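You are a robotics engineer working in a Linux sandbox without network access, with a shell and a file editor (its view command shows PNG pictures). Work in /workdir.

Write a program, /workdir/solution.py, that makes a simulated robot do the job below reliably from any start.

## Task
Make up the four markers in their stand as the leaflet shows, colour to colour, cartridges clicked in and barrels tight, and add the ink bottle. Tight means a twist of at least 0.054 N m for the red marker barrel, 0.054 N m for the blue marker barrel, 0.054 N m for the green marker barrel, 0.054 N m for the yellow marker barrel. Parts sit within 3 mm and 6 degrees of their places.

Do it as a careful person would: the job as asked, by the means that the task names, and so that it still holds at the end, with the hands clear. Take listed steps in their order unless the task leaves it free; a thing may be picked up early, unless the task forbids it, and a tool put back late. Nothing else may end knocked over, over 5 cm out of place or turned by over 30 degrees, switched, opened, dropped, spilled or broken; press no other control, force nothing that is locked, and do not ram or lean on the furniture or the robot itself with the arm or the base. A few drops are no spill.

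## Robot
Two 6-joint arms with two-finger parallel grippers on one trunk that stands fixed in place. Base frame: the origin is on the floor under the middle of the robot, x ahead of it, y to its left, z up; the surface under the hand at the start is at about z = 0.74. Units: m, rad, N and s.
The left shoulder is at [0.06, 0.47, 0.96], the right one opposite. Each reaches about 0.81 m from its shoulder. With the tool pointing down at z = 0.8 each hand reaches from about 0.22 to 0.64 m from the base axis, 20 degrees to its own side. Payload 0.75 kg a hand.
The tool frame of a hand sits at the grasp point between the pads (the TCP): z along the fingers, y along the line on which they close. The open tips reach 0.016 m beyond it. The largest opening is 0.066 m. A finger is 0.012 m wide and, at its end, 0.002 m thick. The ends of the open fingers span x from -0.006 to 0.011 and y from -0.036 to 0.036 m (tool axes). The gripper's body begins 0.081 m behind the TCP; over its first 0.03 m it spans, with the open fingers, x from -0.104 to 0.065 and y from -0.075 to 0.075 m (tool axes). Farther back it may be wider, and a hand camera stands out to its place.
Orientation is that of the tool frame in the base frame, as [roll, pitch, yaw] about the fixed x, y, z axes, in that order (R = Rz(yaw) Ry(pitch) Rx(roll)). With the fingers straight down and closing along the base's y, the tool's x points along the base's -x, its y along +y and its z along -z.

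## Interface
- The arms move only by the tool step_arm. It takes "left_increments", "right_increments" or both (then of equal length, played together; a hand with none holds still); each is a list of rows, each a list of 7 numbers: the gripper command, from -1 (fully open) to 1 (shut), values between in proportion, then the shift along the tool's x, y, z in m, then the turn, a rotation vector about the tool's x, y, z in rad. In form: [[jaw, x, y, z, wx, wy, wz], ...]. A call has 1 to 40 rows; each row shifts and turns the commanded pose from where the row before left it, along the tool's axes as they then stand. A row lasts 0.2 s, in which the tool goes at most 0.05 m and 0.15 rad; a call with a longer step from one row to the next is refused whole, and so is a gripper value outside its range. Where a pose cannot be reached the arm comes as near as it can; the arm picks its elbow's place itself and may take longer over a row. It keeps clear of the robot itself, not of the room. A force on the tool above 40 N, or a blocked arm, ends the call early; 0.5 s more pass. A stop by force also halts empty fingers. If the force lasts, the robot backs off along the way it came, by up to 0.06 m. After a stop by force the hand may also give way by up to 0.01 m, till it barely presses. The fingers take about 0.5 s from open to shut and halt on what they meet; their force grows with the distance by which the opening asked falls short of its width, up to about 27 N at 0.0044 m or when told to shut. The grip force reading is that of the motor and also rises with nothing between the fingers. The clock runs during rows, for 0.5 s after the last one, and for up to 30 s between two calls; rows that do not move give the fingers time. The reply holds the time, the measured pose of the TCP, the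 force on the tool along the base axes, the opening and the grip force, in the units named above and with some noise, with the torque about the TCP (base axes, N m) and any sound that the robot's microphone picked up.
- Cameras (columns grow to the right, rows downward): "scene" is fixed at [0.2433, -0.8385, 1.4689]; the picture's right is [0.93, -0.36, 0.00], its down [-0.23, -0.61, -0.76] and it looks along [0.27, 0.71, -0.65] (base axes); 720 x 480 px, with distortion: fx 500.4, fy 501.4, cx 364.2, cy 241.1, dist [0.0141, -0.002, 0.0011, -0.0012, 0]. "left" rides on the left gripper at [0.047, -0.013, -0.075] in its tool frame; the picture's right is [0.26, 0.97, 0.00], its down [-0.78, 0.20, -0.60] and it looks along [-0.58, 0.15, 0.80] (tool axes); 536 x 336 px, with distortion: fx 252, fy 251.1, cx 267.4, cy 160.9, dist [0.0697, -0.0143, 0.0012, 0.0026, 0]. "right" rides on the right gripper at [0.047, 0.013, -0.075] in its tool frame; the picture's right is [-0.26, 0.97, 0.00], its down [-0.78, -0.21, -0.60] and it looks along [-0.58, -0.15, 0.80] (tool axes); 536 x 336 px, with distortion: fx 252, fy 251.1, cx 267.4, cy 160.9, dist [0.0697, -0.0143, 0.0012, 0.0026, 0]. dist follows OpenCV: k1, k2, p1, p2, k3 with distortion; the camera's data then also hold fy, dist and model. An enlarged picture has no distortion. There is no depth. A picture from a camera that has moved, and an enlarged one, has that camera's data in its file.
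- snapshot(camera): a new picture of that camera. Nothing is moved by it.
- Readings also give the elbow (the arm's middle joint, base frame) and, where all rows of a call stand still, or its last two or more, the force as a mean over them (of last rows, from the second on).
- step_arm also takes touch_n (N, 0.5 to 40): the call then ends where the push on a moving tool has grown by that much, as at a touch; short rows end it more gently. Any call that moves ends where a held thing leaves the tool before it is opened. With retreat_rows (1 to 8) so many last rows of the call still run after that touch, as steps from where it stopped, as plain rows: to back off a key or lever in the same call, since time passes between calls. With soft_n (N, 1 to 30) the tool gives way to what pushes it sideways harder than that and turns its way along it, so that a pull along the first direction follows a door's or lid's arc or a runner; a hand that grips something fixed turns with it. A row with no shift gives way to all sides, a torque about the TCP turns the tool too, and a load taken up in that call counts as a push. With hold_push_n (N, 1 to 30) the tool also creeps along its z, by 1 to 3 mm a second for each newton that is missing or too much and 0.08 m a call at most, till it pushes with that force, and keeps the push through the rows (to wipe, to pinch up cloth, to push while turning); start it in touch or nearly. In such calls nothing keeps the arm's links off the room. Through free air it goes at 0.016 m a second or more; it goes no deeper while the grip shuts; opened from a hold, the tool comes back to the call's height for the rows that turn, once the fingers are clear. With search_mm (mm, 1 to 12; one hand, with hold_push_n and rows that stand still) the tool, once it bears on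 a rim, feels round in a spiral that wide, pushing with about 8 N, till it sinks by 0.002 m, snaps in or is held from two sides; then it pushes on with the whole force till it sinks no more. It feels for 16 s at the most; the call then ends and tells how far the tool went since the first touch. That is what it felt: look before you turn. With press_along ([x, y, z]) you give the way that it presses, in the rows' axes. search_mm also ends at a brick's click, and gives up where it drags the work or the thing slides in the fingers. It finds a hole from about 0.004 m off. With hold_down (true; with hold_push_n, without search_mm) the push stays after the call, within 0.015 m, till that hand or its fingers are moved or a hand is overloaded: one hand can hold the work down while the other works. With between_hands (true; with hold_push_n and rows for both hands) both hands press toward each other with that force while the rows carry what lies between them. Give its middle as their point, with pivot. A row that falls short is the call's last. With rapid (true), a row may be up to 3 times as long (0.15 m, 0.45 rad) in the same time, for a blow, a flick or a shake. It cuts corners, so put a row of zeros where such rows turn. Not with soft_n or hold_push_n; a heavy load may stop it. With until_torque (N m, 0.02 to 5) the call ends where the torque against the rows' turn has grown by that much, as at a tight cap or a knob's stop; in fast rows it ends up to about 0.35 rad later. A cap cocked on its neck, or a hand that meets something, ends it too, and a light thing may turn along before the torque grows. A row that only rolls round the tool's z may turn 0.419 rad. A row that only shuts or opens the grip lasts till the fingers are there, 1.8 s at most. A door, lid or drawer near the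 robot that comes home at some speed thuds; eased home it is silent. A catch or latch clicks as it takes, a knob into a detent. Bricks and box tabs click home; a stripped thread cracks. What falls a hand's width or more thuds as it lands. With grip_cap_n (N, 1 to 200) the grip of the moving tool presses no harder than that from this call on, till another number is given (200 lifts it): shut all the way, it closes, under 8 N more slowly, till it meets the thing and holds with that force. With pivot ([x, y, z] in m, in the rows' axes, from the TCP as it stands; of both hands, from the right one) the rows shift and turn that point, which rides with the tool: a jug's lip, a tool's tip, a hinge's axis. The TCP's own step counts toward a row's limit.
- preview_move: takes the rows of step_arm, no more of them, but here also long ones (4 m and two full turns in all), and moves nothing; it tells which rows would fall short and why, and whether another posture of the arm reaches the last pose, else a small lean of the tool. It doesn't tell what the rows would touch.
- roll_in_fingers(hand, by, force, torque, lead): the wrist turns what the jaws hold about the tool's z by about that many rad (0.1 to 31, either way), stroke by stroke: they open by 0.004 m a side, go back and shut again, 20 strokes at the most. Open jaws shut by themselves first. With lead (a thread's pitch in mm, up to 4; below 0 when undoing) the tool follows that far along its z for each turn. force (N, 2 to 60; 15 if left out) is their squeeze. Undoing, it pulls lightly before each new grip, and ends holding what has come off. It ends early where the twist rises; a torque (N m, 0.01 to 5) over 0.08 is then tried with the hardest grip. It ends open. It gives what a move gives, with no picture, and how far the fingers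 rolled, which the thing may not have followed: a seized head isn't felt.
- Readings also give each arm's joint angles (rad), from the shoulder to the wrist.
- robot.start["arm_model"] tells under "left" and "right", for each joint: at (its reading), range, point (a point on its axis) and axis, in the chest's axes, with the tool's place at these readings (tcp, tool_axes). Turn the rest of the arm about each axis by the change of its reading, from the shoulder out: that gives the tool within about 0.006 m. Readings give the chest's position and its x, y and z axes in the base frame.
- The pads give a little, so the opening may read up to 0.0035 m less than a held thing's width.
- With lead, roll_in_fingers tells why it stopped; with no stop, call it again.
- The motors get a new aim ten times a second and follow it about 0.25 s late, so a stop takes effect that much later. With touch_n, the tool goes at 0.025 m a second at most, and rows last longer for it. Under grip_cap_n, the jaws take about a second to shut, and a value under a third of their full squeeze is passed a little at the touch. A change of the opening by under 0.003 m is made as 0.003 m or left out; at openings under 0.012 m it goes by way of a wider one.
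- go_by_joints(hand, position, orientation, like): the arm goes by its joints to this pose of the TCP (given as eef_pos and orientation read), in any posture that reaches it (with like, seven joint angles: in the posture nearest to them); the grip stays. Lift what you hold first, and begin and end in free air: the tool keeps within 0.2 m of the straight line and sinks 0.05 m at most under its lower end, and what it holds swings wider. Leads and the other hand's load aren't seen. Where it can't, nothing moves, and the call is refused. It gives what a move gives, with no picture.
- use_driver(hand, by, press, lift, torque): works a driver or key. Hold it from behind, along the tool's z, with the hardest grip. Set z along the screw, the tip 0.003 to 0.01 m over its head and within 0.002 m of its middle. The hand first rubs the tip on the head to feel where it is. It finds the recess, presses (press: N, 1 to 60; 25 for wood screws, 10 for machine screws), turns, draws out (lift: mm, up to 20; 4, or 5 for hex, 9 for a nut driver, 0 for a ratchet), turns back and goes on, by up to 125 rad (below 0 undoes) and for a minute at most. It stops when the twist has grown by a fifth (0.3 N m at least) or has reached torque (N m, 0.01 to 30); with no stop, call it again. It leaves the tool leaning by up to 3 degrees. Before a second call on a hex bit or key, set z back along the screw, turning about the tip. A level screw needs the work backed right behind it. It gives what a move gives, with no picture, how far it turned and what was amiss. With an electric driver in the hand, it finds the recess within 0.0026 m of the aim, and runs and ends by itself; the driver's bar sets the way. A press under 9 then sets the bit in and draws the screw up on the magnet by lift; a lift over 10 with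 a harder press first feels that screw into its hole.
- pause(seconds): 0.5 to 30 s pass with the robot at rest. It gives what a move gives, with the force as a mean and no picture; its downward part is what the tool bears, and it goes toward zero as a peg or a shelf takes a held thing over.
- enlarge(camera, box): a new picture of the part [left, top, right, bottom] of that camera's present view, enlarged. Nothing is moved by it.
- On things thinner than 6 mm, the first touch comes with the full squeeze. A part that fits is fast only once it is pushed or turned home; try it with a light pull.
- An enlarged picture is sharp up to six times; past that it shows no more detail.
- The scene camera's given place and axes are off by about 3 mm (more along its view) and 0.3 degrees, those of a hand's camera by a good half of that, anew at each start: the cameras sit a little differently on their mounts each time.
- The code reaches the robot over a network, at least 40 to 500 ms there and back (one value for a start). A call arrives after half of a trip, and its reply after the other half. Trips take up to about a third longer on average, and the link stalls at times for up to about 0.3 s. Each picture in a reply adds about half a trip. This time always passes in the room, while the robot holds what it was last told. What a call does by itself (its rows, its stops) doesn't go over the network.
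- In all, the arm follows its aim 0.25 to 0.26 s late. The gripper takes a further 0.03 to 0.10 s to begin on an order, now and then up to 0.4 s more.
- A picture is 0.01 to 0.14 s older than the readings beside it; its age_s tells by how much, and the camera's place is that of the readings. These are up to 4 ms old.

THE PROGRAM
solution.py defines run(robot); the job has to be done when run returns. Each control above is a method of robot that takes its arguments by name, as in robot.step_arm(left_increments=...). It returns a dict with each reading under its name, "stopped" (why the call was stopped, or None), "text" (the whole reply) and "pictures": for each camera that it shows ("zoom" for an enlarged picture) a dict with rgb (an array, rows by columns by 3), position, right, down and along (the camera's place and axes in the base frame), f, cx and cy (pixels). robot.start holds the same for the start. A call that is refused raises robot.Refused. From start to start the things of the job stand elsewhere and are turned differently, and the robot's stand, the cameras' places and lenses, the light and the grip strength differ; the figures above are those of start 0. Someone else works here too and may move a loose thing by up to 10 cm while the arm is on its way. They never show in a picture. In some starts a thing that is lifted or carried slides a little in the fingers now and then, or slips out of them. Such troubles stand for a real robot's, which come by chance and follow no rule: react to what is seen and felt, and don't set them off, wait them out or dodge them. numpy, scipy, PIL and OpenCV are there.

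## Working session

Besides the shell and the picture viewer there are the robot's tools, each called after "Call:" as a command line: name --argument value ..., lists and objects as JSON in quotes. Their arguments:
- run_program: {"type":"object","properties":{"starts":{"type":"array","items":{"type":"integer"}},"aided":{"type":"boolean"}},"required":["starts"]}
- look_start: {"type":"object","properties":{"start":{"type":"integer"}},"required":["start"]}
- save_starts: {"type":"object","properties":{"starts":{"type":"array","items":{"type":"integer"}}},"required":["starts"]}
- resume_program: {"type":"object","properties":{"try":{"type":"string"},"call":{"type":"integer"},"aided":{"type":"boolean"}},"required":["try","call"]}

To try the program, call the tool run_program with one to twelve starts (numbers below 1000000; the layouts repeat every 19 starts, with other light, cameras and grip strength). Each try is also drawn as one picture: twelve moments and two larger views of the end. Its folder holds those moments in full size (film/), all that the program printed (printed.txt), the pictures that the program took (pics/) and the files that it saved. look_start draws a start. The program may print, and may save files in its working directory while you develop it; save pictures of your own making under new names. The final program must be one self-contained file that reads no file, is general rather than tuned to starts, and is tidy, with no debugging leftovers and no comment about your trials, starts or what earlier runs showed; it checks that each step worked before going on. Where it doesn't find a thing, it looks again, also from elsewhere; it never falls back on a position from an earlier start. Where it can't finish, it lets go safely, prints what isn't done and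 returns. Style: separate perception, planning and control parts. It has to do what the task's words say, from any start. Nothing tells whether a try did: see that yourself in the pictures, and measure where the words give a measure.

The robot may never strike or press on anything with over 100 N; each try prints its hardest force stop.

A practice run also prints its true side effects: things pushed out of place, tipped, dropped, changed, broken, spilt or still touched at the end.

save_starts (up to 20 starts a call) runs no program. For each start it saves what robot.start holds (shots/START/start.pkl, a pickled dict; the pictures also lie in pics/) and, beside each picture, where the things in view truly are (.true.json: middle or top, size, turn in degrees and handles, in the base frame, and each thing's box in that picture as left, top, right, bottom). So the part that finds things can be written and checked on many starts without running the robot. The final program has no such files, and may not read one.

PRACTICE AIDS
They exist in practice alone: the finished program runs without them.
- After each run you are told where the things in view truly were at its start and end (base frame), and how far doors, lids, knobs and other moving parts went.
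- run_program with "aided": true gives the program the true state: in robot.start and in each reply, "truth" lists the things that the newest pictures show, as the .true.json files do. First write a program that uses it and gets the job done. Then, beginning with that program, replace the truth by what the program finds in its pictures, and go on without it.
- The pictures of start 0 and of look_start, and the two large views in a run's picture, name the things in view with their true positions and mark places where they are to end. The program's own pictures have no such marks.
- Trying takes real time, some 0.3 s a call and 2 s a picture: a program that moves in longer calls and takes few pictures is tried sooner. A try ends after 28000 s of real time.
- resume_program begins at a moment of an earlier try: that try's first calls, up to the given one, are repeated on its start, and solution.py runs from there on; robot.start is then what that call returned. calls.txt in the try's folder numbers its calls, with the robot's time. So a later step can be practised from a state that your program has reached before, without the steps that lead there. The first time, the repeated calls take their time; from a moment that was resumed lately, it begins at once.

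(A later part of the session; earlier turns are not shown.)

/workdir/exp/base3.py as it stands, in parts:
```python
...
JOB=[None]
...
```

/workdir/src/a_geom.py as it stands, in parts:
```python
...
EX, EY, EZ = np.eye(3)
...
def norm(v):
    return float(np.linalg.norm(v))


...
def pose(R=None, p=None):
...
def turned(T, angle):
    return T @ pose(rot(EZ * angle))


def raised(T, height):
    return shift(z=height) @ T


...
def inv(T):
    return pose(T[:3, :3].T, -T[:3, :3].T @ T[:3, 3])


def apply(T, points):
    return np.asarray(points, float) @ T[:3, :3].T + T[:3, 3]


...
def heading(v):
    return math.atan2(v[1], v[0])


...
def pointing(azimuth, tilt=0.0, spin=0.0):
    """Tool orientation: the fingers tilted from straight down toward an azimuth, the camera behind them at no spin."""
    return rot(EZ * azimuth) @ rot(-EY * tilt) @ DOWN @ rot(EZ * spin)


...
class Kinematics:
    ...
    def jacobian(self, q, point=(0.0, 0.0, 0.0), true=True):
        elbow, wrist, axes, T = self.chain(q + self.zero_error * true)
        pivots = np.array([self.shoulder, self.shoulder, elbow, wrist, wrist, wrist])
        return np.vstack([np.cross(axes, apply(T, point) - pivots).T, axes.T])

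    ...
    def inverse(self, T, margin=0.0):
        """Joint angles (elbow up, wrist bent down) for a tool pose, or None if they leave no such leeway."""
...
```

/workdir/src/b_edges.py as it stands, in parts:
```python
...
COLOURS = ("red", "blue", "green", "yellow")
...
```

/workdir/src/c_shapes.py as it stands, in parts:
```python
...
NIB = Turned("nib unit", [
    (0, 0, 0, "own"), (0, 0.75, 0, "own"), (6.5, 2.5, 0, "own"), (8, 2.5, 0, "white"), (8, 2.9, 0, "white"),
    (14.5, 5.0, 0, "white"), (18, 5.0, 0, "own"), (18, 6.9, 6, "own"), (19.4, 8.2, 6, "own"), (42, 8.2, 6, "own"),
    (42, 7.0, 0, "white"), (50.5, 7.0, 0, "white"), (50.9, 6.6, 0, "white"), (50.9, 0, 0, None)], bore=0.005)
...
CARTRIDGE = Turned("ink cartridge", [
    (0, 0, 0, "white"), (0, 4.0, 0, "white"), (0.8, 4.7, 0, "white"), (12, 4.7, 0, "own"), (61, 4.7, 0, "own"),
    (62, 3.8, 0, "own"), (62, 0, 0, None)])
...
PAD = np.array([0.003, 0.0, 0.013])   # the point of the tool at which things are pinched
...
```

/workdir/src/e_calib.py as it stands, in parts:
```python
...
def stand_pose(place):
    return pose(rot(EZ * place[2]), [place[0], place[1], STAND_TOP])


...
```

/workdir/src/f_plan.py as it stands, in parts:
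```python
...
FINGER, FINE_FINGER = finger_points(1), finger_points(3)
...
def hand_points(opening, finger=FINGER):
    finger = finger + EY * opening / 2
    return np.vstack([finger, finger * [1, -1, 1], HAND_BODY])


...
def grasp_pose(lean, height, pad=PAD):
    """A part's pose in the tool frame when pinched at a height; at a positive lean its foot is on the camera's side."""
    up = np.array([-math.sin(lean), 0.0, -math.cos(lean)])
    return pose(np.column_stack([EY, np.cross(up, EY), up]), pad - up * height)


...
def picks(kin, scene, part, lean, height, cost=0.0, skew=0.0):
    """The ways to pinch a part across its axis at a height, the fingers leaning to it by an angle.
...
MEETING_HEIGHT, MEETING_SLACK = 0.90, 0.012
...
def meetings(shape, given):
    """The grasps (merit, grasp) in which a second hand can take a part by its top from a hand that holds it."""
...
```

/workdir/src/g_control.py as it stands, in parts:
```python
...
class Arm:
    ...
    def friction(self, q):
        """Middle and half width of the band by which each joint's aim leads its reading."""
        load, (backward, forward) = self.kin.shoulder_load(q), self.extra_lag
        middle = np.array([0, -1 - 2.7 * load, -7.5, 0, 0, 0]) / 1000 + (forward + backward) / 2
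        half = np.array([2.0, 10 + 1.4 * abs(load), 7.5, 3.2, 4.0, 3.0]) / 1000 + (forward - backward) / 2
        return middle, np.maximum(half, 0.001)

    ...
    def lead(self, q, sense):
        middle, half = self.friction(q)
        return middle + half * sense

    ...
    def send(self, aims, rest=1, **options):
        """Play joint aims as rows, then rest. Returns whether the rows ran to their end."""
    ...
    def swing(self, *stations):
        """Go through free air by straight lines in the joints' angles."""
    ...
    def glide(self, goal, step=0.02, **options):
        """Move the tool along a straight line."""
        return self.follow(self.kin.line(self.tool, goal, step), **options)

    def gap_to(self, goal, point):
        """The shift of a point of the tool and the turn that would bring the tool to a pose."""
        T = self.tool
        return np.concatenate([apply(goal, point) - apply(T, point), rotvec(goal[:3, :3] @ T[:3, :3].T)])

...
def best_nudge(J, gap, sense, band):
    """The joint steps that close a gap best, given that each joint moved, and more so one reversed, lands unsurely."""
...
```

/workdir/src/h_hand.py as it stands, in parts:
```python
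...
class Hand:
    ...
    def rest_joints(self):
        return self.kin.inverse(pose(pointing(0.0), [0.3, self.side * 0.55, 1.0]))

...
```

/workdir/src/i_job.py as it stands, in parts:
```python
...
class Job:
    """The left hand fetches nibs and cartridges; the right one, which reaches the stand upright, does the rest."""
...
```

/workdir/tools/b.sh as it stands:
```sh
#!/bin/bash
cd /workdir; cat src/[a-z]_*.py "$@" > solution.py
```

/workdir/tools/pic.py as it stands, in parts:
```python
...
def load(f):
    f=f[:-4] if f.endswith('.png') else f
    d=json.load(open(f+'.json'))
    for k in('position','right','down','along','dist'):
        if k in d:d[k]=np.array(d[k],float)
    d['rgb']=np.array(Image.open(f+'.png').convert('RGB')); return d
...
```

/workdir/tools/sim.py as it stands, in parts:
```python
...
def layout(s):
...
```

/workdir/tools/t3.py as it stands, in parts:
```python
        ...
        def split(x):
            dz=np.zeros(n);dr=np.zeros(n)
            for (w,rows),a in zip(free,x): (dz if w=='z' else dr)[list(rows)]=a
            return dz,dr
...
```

View /workdir/v/a.png

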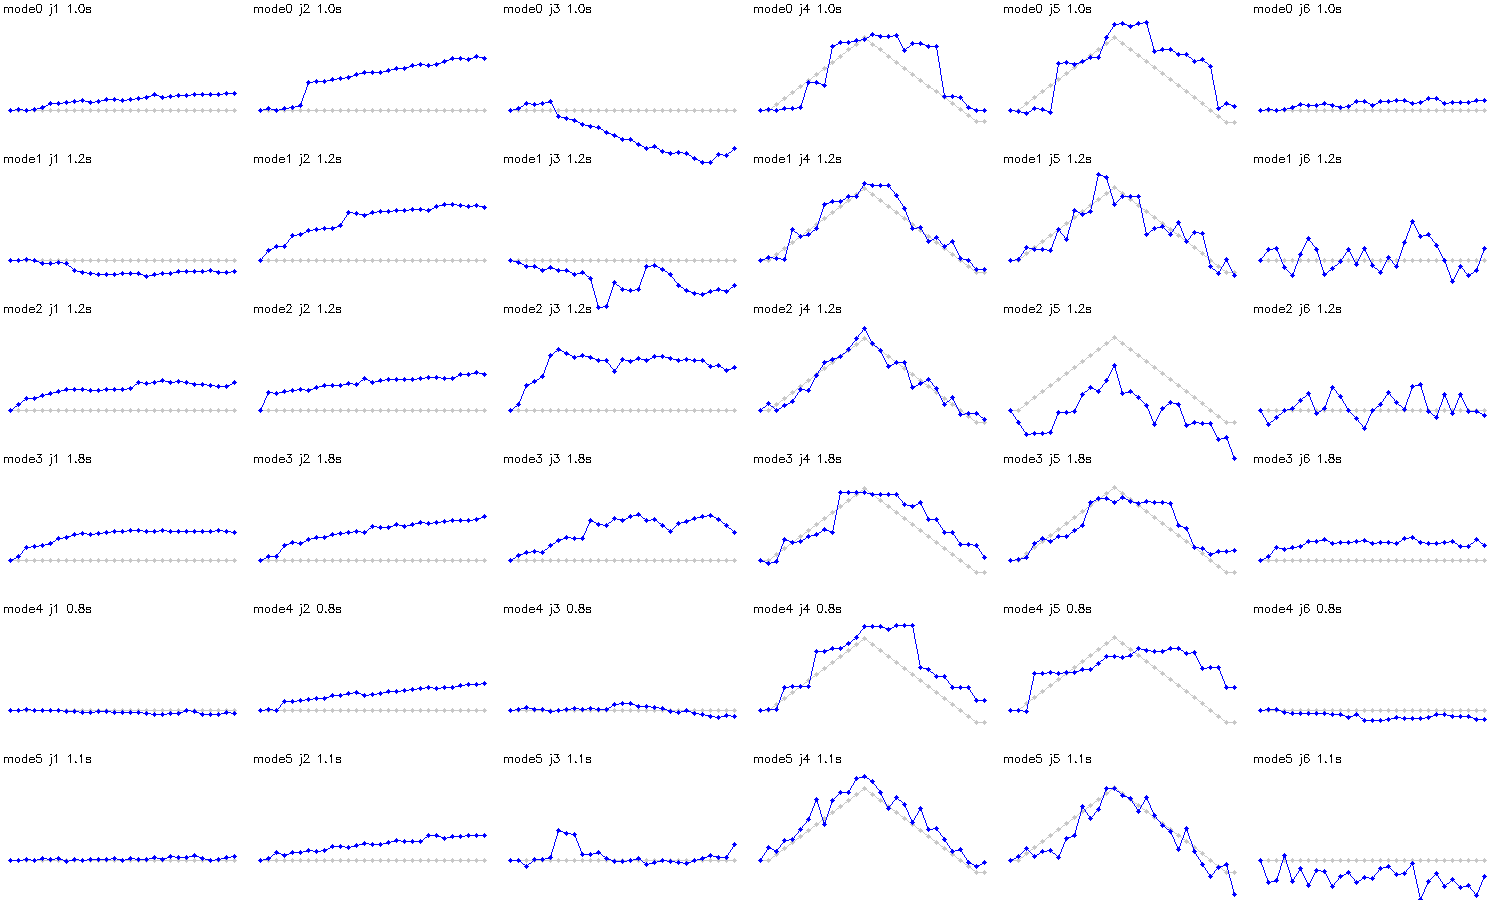

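```bash
cd /workdir && cat > tools/t19.py <<'E'
exec(open('/workdir/tools/sim.py').read().split("if __name__")[0])
for h in (.027,.030,.033):
    print(h,[(lean,len(m),round(m[0][0],2) if m else 0) for lean in (25,30,35,40,45,50,55,60,-30,-40,-50,-60) for m in [meetings(CARTRIDGE,grasp_pose(math.radians(lean),h))]])
for s in range(19):
    L,R,sc=layout(s);sc.stand=stand_pose([.40,-.12,.3]);row=[]
    for p in sc.parts.values():
        if p.shape is NIB: p.T=None
    for c in COLOURS:
        p=sc.parts[CARTRIDGE,c]
        if p.T is None: continue
        row.append(c[0]+':'+','.join(f'{lean}' for lean in (30,35,40,45,50,55,60,-30,-40,-50,-60) if picks(L,sc,p,lean,.029)))
    print(s,*row)
E
python3 tools/t19.py
```

```text
0.027 [(25, 0, 0), (30, 0, 0), (35, 0, 0), (40, 0, 0), (45, 0, 0), (50, 0, 0), (55, 0, 0), (60, 0, 0), (-30, 0, 0), (-40, 0, 0), (-50, 1, np.float64(0.53)), (-60, 4, np.float64(0.88))]
0.03 [(25, 0, 0), (30, 0, 0), (35, 0, 0), (40, 0, 0), (45, 0, 0), (50, 0, 0), (55, 0, 0), (60, 0, 0), (-30, 0, 0), (-40, 0, 0), (-50, 1, np.float64(0.23)), (-60, 2, np.float64(0.81))]
0.033 [(25, 0, 0), (30, 0, 0), (35, 0, 0), (40, 0, 0), (45, 0, 0), (50, 0, 0), (55, 0, 0), (60, 0, 0), (-30, 0, 0), (-40, 0, 0), (-50, 0, 0), (-60, 2, np.float64(0.66))]
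0 r:30,35,40,45,50,55,60,-30,-40,-50 b:30,35,40,45,50,55,60,-30,-40,-50 g:30,35,40,45,50,55,60,-30,-40,-50 y:30,35,40,45,50,55,60,-30,-40,-50
1 r:30,35,40,45,50,55,60,-30,-40,-50 b:30,35,40,45,50,55,60,-30,-40,-50 g:30,35,40,45,50,55,60,-30,-40,-50 y:30,35,40,45,50,55,60,-30,-40,-50
2 r:30,35,40,45,50,55,60,-30,-40,-50 b:30,35,40,45,50,55,60,-30,-40,-50 g:30,35,40,45,50,55,60,-30,-40,-50 y:30,35,40,45,50,55,60,-30,-40,-50
3 r:30,35,40,45,50,55,60,-30,-40,-50 b:30,35,40,45,50,55,60,-30,-40,-50 g:30,35,40,45,50,55,60,-30,-40,-50 y:30,35,40,45,50,55,60,-30,-40,-50
4 r:30,35,40,45,50,55,60,-30,-40,-50 b:30,35,40,45,50,55,60,-30,-40,-50 g:30,35,40,45,50,55,60,-30,-40,-50 y:30,35,40,45,50,55,60,-30,-40,-50
5 r:30,35,40,45,50,55,60,-30,-40,-50 b:30,35,40,45,50,55,60,-30,-40,-50 g:30,35,40,45,50,55,60,-30,-40,-50 y:30,35,40,45,50,55,60,-30,-40,-50
6 r:30,35,40,45,50,55,60,-30,-40,-50 b:30,35,40,45,50,55,60,-30,-40,-50 g:30,35,40,45,50,55,60,-30,-40,-50 y:30,35,40,45,50,55,60,-30,-40,-50
7 r:30,35,40,45,50,55,60,-30,-40,-50 b:30,35,40,45,50,55,60,-30,-40,-50 g:30,35,40,45,50,55,60,-30,-40,-50 y:30,35,40,45,50,55,60,-30,-40,-50
8 r:30,35,40,45,50,55,60,-30,-40,-50 b:30,35,40,45,50,55,60,-30,-40,-50 g:30,35,40,45,50,55,60,-30,-40,-50 y:30,35,40,45,50,55,60,-30,-40,-50
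9 r:30,35,40,45,50,55,60,-30,-40,-50 b:30,35,40,45,50,55,60,-30,-40,-50 g:30,35,40,45,50,55,60,-30,-40,-50 y:30,35,40,45,50,55,60,-30,-40,-50
10 r:30,35,40,45,50,55,60,-30,-40,-50 b:30,35,40,45,50,55,60,-30,-40,-50 g:30,35,40,45,50,55,60,-30,-40,-50 y:30,35,40,45,50,55,60,-30,-40,-50
11 r:30,35,40,45,50,55,60,-30,-40,-50 b:30,35,40,45,50,55,60,-30,-40,-50 g:30,35,40,45,50,55,60,-30,-40,-50 y:30,35,40,45,50,55,60,-30,-40,-50
12 r:30,35,40,45,50,55,60,-30,-40,-50 b:30,35,40,45,50,55,60,-30,-40,-50 g:30,35,40,45,50,55,60,-30,-40,-50 y:30,35,40,45,50,55,60,-30,-40,-50
13 r:30,35,40,45,50,55,60,-30,-40,-50 b:30,35,40,45,50,55,60,-30,-40,-50 y:30,35,40,45,50,55,60,-30,-40,-50
14 r:30,35,40,45,50,55,60,-30,-40,-50 b:30,35,40,45,50,55,60,-30,-40,-50 g:30,35,40,45,50,55,60,-30,-40,-50 y:30,35,40,45,50,55,60,-30,-40,-50
15 r:30,35,40,45,50,55,60,-30,-40,-50 b:30,35,40,45,50,55,60,-30,-40,-50 g:30,35,40,45,50,55,60,-30,-40,-50 y:30,35,40,45,50,55,60,-30,-40,-50
16 r:30,35,40,45,50,55,60,-30,-40,-50 b:30,35,40,45,50,55,60,-30,-40,-50 g:30,35,40,45,50,55,60,-30,-40,-50 y:30,35,40,45,50,55,60,-30,-40,-50
17 r:30,35,40,45,50,55,60,-30,-40,-50 b:30,35,40,45,50,55,60,-30,-40,-50 g:30,35,40,45,50,55,60,-30,-40,-50 y:30,35,40,45,50,55,60,-30,-40,-50
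18 r:30,35,40,45,50,55,60,-30,-40,-50 b:30,35,40,45,50,55,60,-30,-40,-50 g:30,35,40,45,50,55,60,-30,-40,-50 y:30,35,40,45,50,55,60,-30,-40,-50
```

```bash
cd /workdir && cat > tools/t19.py <<'E'
exec(open('/workdir/tools/sim.py').read().split("if __name__")[0])
def room(gl,gh,tl,th):
    shape=CARTRIDGE;given=grasp_pose(math.radians(gl),gh)
    width = 2 * shape.radius
    other = cKDTree(apply(inv(given), hand_points(width + 0.004, FINE_FINGER)))
    points = np.vstack([hand_points(width), hand_points(width + MEETING_SLACK)])
    tips=points[:,2]>-.012;best=(0,0,0)
    for turn in np.arange(12)*math.pi/6:
        grasp = turned(grasp_pose(math.radians(tl), th), turn)
        d=np.min([other.query(apply(inv(grasp), points - EZ * back))[0] for back in (0,.015,.04)],0)
        best=max(best,(min(d[tips].min()/.0025,d[~tips].min()/.012),d[tips].min(),d[~tips].min(),turn))
    return f'{best[1]*1000:4.1f}/{best[2]*1000:4.1f}@{math.degrees(best[3]):3.0f}'
for gl in (45,55,60,65,70,-45,-50,-55):
    print(gl,*[f'{tl}: '+room(gl,.028,tl,.055) for tl in (0,15,30,-15,-30)],sep=' | ')
for s in (0,7,12,16):
    L,R,sc=layout(s);sc.stand=stand_pose([.40,-.12,.3]);row=[]
    for p in sc.parts.values():
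        if p.shape is NIB: p.T=None
    for c in COLOURS:
        p=sc.parts[CARTRIDGE,c]
        row.append(c[0]+':'+','.join(f'{lean}({max(k.merit for k in P):.1f})' for lean in (55,60,65,70,-45,-50,-55) for P in [picks(L,sc,p,lean,.028)] if P))
    print(s,*row)
E
python3 tools/t19.py
```

```text
45 | 0:  0.4/ 1.0@ 90 | 15:  0.9/ 1.3@180 | 30:  0.4/ 0.8@180 | -15:  1.0/ 0.8@  0 | -30:  0.3/ 2.8@  0
55 | 0:  0.4/ 1.2@ 60 | 15:  0.4/ 1.4@150 | 30:  3.1/ 2.3@180 | -15:  0.5/ 1.4@300 | -30:  3.0/ 9.0@  0
60 | 0:  0.4/ 2.0@330 | 15:  1.3/ 1.7@210 | 30:  5.2/ 6.4@180 | -15:  4.7/ 2.2@  0 | -30:  5.1/19.6@  0
65 | 0:  2.1/ 1.7@330 | 15:  2.8/ 2.6@210 | 30:  7.4/15.5@180 | -15:  6.5/ 4.4@  0 | -30:  7.3/28.4@  0
70 | 0:  4.1/ 2.1@300 | 15:  8.6/ 2.8@180 | 30:  9.3/25.4@180 | -15:  8.5/15.6@  0 | -30:  9.2/33.4@  0
-45 | 0:  1.6/ 1.6@  0 | 15:  2.5/ 1.9@  0 | 30:  2.5/11.9@  0 | -15:  2.4/ 2.2@180 | -30:  2.4/ 8.9@180
-50 | 0:  4.2/ 1.2@180 | 15:  4.3/ 4.9@  0 | 30:  4.7/19.5@  0 | -15:  4.1/ 2.5@180 | -30:  4.6/17.1@180
-55 | 0:  1.9/ 1.3@150 | 15:  6.2/11.1@  0 | 30:  6.8/25.4@  0 | -15:  6.0/ 4.4@180 | -30:  6.8/25.2@180
0 r:55(2.3),60(2.3),-45(2.3),-50(2.2) b:55(2.3),60(2.3),-45(2.3),-50(2.3) g:55(1.9),60(1.8),-45(2.3),-50(2.2) y:55(2.3),60(2.3),-45(2.3),-50(2.3)
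7 r:55(2.3),60(2.3),-45(2.3),-50(2.2) b:55(2.3),60(2.3),-45(2.3),-50(2.3) g:55(1.9),60(2.2),-45(2.3),-50(1.8) y:55(2.3),60(2.3),-45(2.3),-50(2.3)
12 r:55(2.3),60(2.3),-45(2.3),-50(2.2) b:55(2.3),60(2.3),-45(2.3),-50(2.3) g:55(2.0),60(2.1),-45(2.3),-50(2.2) y:55(2.3),60(2.3),-45(2.3),-50(2.3)
16 r:55(2.3),60(2.3),-45(2.3),-50(2.2) b:55(2.3),60(2.3),-45(2.3),-50(2.3) g:55(2.3),60(2.3),-45(2.3),-50(2.3) y:55(2.3),60(2.3),-45(2.3),-50(2.3)
```

```bash
cd /workdir && cat > exp/h1.py <<'E'
def run(robot):
    job=JOB[0]=Job(robot);out={}
    job.scene.stand=stand_pose([.5,0,0]);e6=np.eye(6)[5]
    for h,P,tilt in ((job.right,[.45,-.08,.90],.26),(job.left,[.45,-.08,.90],.55)):
        a=h.arm;h.partner.arm.swing(h.partner.rest_joints())
        T0=pose(pointing(heading(np.array(P)-h.kin.shoulder)+.3,tilt,0.2),P);foot=PAD+T0[:3,:3].T@(-EZ*.053)
        for rep in range(2):
          for mode in 'ABCDEFG':
            a.swing(h.kin.inverse(raised(T0,.06)));a.glide(raised(T0,.03),.005);rec=[]
            for n in range(14):
                gap=a.gap_to(T0,foot);rec.append(gap.copy());dz=.001 if mode=='F' else .002;gap[2]=-dz
                q=a.joints;J=a.kin.jacobian(q,foot)
                if mode in 'AB':
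                    tol=np.array([.0005,.0005,.001,.025,.025,.025])
                    step=best_nudge(J/tol[:,None],gap/tol,a.sense,a.friction(q)[1]);sense=np.where(step,np.sign(step),a.sense)
                    aim=a.aim+step+.8*(a.lead(q,sense)-a.lead(q,a.sense));a.sense=sense
                    a.send([aim] if mode=='A' else [aim+.03*e6,aim])
                else:
                    g=dict(C=1,D=.7,E=.6,F=.8,G=.7)[mode]
                    step=np.linalg.solve(J,np.r_[gap[:2]*g,-dz,0,0,0]);aim=a.aim+step
                    if mode in 'DG':
                        sense=np.where(np.abs(step)>.0004,np.sign(step),a.sense);aim=aim+.6*(a.lead(q,sense)-a.lead(q,a.sense))*[1,1,1,0,0,0];a.sense=sense
                    a.send([aim+.03*e6,aim] if mode=='G' else [aim])
            out.setdefault((a.name,mode),[]).append(np.array(rec))
    pickle.dump(out,open('servo.pkl','wb'))
E
tools/b.sh exp/base3.py exp/h1.py; cat > /tmp/p.py <<'E'
import pickle,glob,numpy as np
last=sorted(glob.glob('runs/*/servo.pkl'))[-1].split('/')[1][:3]
D=[pickle.load(open(f,'rb')) for f in glob.glob(f'runs/{last}*/servo.pkl')]
for k in D[0]:
    R=np.array([r for d in D for r in d[k]])*1000;e=np.hypot(R[:,:,0],R[:,:,1])
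    cond=e[:,4:][e[:,3:-1]<.6]
    print(k,'by step',np.sqrt((e**2).mean(0)).round(1)[:7],'steady rms %.2f p90 %.2f'%(np.sqrt((e[:,5:]**2).mean()),np.percentile(e[:,5:],90)),'after good: rms %.2f P<1 %.2f n%d'%(np.sqrt((cond**2).mean()),(cond<1).mean(),len(cond)),'dz',np.diff(R[:,:,2]).mean(0).round(1)[:4],'sd %.1f'%np.diff(R[:,4:,2]).std(),'turn %.0f'%np.linalg.norm(R[:,-1,3:],axis=1).mean())
E
```

```text
(no output)
```

Call:
run_program --starts '[11,0,7]'

```text
start 11: the program ran to its end; ended at 531 s after 452 calls; force stops 0; side effects: none; picture: runs/043_start11/film.png
truly, at the start (base frame, m): marker stand middle [0.55, -0.042, 0.76], turned -110.0 degrees; red nib unit middle [0.371, 0.232, 0.756], turned -160.0 degrees; blue nib unit middle [0.377, 0.322, 0.756], turned -16.0 degrees; green nib unit middle [0.403, 0.269, 0.756], turned 11.0 degrees; yellow nib unit middle [0.322, 0.25, 0.756], turned -128.0 degrees; ink bottle middle [0.493, -0.334, 0.779], turned -173.0 degrees; red ink cartridge middle [0.506, 0.221, 0.779], turned -91.0 degrees; red marker barrel middle [0.441, -0.372, 0.789], turned -88.0 degrees; blue ink cartridge middle [0.508, 0.337, 0.779], turned -91.0 degrees; blue marker barrel middle [0.437, -0.282, 0.789], turned -88.0 degrees; green ink cartridge middle [0.505, 0.163, 0.779], turned -91.0 degrees; green marker barrel middle [0.352, -0.286, 0.789], turned -88.0 degrees; yellow ink cartridge middle [0.507, 0.279, 0.779], turned -91.0 degrees; yellow marker barrel middle [0.356, -0.376, 0.789], turned -88.0 degrees; parts board middle [0.452, 0.253, 0.753], turned -91.0 degrees
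truly, at the end (base frame, m): marker stand middle [0.55, -0.042, 0.76], turned -110.0 degrees; red nib unit middle [0.371, 0.232, 0.756], turned -160.0 degrees; blue nib unit middle [0.377, 0.322, 0.756], turned -16.0 degrees; green nib unit middle [0.403, 0.269, 0.756], turned 11.0 degrees; yellow nib unit middle [0.322, 0.25, 0.756], turned -128.0 degrees; ink bottle middle [0.493, -0.334, 0.779], turned -173.0 degrees; red ink cartridge middle [0.506, 0.221, 0.779], turned -91.0 degrees; red marker barrel middle [0.441, -0.372, 0.789], turned -88.0 degrees; blue ink cartridge middle [0.508, 0.337, 0.779], turned -91.0 degrees; blue marker barrel middle [0.437, -0.282, 0.789], turned -88.0 degrees; green ink cartridge middle [0.505, 0.163, 0.779], turned -91.0 degrees; green marker barrel middle [0.352, -0.286, 0.789], turned -88.0 degrees; yellow ink cartridge middle [0.507, 0.279, 0.779], turned -91.0 degrees; yellow marker barrel middle [0.356, -0.376, 0.789], turned -88.0 degrees; parts board middle [0.455, -0.352, 0.752], turned -88.0 degrees; marker set leaflet middle [0.791, -0.033, 0.873], turned -93.0 degrees

start 0: the program ran to its end; ended at 570 s after 452 calls; force stops 0; side effects: none; picture: runs/043_start0/film.png
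truly, at the start (base frame, m): marker stand middle [0.543, -0.091, 0.76], turned -55.0 degrees; red nib unit middle [0.335, 0.198, 0.748], turned 1.0 degrees; blue nib unit middle [0.473, 0.161, 0.756], turned -107.0 degrees; green nib unit middle [0.474, 0.299, 0.756], turned 130.0 degrees; yellow nib unit middle [0.331, 0.254, 0.748], turned -17.0 degrees; ink bottle middle [0.383, -0.433, 0.779], turned -154.0 degrees; red ink cartridge middle [0.561, 0.174, 0.779], turned -90.0 degrees; red marker barrel middle [0.527, -0.506, 0.789], turned -89.0 degrees; blue ink cartridge middle [0.561, 0.29, 0.779], turned -90.0 degrees; blue marker barrel middle [0.525, -0.416, 0.789], turned -89.0 degrees; green ink cartridge middle [0.561, 0.116, 0.779], turned -90.0 degrees; green marker barrel middle [0.44, -0.418, 0.789], turned -89.0 degrees; yellow ink cartridge middle [0.561, 0.232, 0.779], turned -90.0 degrees; yellow marker barrel middle [0.442, -0.508, 0.789], turned -89.0 degrees; parts board middle [0.506, 0.205, 0.753], turned -90.0 degrees
truly, at the end (base frame, m): marker stand middle [0.543, -0.091, 0.76], turned -55.0 degrees; red nib unit middle [0.335, 0.198, 0.748], turned 1.0 degrees; blue nib unit middle [0.473, 0.161, 0.756], turned -107.0 degrees; green nib unit middle [0.474, 0.299, 0.756], turned 130.0 degrees; yellow nib unit middle [0.331, 0.254, 0.748], turned -17.0 degrees; ink bottle middle [0.383, -0.433, 0.779], turned -154.0 degrees; red ink cartridge middle [0.561, 0.174, 0.779], turned -90.0 degrees; red marker barrel middle [0.527, -0.506, 0.789], turned -89.0 degrees; blue ink cartridge middle [0.561, 0.29, 0.779], turned -90.0 degrees; blue marker barrel middle [0.525, -0.416, 0.789], turned -89.0 degrees; green ink cartridge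 middle [0.561, 0.116, 0.779], turned -90.0 degrees; green marker barrel middle [0.44, -0.418, 0.789], turned -89.0 degrees; yellow ink cartridge middle [0.561, 0.232, 0.779], turned -90.0 degrees; yellow marker barrel middle [0.442, -0.508, 0.789], turned -89.0 degrees; parts board middle [0.506, 0.205, 0.753], turned -90.0 degrees; parts board middle [0.542, -0.486, 0.752], turned -89.0 degrees

start 7: the program ran to its end; ended at 528 s after 452 calls; force stops 0; side effects: none; picture: runs/043_start7/film.png
truly, at the start (base frame, m): marker stand middle [0.471, -0.164, 0.76], turned 93.0 degrees; red nib unit middle [0.358, 0.22, 0.756], turned -113.0 degrees; blue nib unit middle [0.432, 0.058, 0.756], turned 22.0 degrees; green nib unit middle [0.354, 0.087, 0.756], turned 150.0 degrees; yellow nib unit middle [0.364, 0.166, 0.756], turned 176.0 degrees; ink bottle middle [0.542, -0.466, 0.779], turned -109.0 degrees; red ink cartridge middle [0.564, 0.122, 0.779], turned -86.0 degrees; red marker barrel middle [0.479, -0.53, 0.789], turned -98.0 degrees; blue ink cartridge middle [0.556, 0.238, 0.779], turned -86.0 degrees; blue marker barrel middle [0.492, -0.441, 0.789], turned -98.0 degrees; green ink cartridge middle [0.569, 0.064, 0.779], turned -86.0 degrees; green marker barrel middle [0.408, -0.428, 0.789], turned -98.0 degrees; yellow ink cartridge middle [0.56, 0.18, 0.779], turned -86.0 degrees; yellow marker barrel middle [0.395, -0.517, 0.789], turned -98.0 degrees; parts board middle [0.507, 0.149, 0.753], turned -86.0 degrees; parts board middle [0.497, -0.512, 0.752], turned -98.0 degrees
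truly, at the end (base frame, m): marker stand middle [0.471, -0.164, 0.76], turned 93.0 degrees; red nib unit middle [0.358, 0.22, 0.756], turned -113.0 degrees; blue nib unit middle [0.432, 0.058, 0.756], turned 22.0 degrees; green nib unit middle [0.354, 0.087, 0.756], turned 150.0 degrees; yellow nib unit middle [0.364, 0.166, 0.756], turned 176.0 degrees; ink bottle middle [0.542, -0.466, 0.779], turned -109.0 degrees; red ink cartridge middle [0.564, 0.122, 0.779], turned -86.0 degrees; red marker barrel middle [0.479, -0.53, 0.789], turned -98.0 degrees; blue ink cartridge middle [0.556, 0.238, 0.779], turned -86.0 degrees; blue marker barrel middle [0.492, -0.441, 0.789], turned -98.0 degrees; green ink cartridge middle [0.569, 0.064, 0.779], turned -86.0 degrees; green marker barrel middle [0.408, -0.428, 0.789], turned -98.0 degrees; yellow ink cartridge middle [0.56, 0.18, 0.779], turned -86.0 degrees; yellow marker barrel middle [0.395, -0.517, 0.789], turned -98.0 degrees; parts board middle [0.507, 0.149, 0.753], turned -86.0 degrees; parts board middle [0.497, -0.512, 0.752], turned -98.0 degrees
```

```bash
cd /workdir && python3 /tmp/p.py
```

```text
('right', 'A') by step [0.9 1.2 1.4 1.1 0.9 1.2 1.5] steady rms 1.27 p90 2.19 after good: rms 1.13 P<1 0.53 n17 dz [3.2 2.  2.5 1.9] sd 1.2 turn 21
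('right', 'B') by step [1.4 0.9 1.2 1.  0.9 0.7 1.2] steady rms 1.14 p90 1.71 after good: rms 1.08 P<1 0.65 n17 dz [3.9 2.5 1.7 2.3] sd 1.1 turn 23
('right', 'C') by step [1.1 1.1 0.8 0.8 0.7 0.7 0.8] steady rms 0.73 p90 1.09 after good: rms 0.58 P<1 1.00 n24 dz [2.4 2.4 1.7 1.7] sd 0.6 turn 6
('right', 'D') by step [1.  0.7 0.5 0.9 0.6 1.  0.8] steady rms 1.00 p90 1.64 after good: rms 0.81 P<1 0.82 n17 dz [2.7 2.  2.4 1.4] sd 1.1 turn 7
('right', 'E') by step [0.7 0.9 1.2 1.  1.2 1.2 0.8] steady rms 0.88 p90 1.38 after good: rms 0.69 P<1 0.87 n30 dz [2.6 2.5 1.4 2.2] sd 0.9 turn 7
('right', 'F') by step [1.  1.  1.  1.1 0.6 0.7 0.9] steady rms 0.93 p90 1.27 after good: rms 0.70 P<1 0.81 n27 dz [1.6 1.7 1.  1.5] sd 1.0 turn 9
('right', 'G') by step [1.  1.2 1.1 0.9 0.9 0.9 0.9] steady rms 0.80 p90 1.13 after good: rms 0.74 P<1 0.80 n25 dz [3.3 2.3 1.9 1.8] sd 0.9 turn 6
('left', 'A') by step [1.7 0.8 0.9 1.6 1.2 0.9 1.2] steady rms 1.10 p90 1.72 after good: rms 0.94 P<1 0.78 n18 dz [2.  0.9 0.9 1.3] sd 2.2 turn 9
('left', 'B') by step [1.1 0.7 0.6 1.  1.  0.5 0.7] steady rms 1.05 p90 1.77 after good: rms 0.80 P<1 0.82 n22 dz [2.1 1.6 1.  1.3] sd 2.0 turn 11
('left', 'C') by step [1.6 1.4 1.1 1.2 1.3 1.4 1.9] steady rms 1.38 p90 2.14 after good: rms 0.95 P<1 0.76 n17 dz [ 0.3 -2.1  0.9  4.7] sd 5.0 turn 9
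('left', 'D') by step [1.6 1.2 1.3 0.8 1.2 1.4 1.2] steady rms 1.26 p90 1.76 after good: rms 1.26 P<1 0.73 n11 dz [-0.2  2.   3.   1.8] sd 4.4 turn 6
('left', 'E') by step [1.4 1.5 1.7 1.4 1.  1.  1.3] steady rms 0.99 p90 1.43 after good: rms 0.75 P<1 0.89 n19 dz [1.3 2.1 1.4 1.3] sd 2.7 turn 7
('left', 'F') by step [1.6 1.7 1.4 1.1 1.2 0.9 0.7] steady rms 1.01 p90 1.47 after good: rms 0.85 P<1 0.60 n15 dz [ 0.8 -1.8 -0.2  0.6] sd 2.9 turn 7
('left', 'G') by step [1.6 1.3 1.3 1.8 1.5 1.1 1. ] steady rms 1.11 p90 1.66 after good: rms 0.91 P<1 0.68 n22 dz [-0.3  3.8 -1.4  3.1] sd 4.4 turn 7
```

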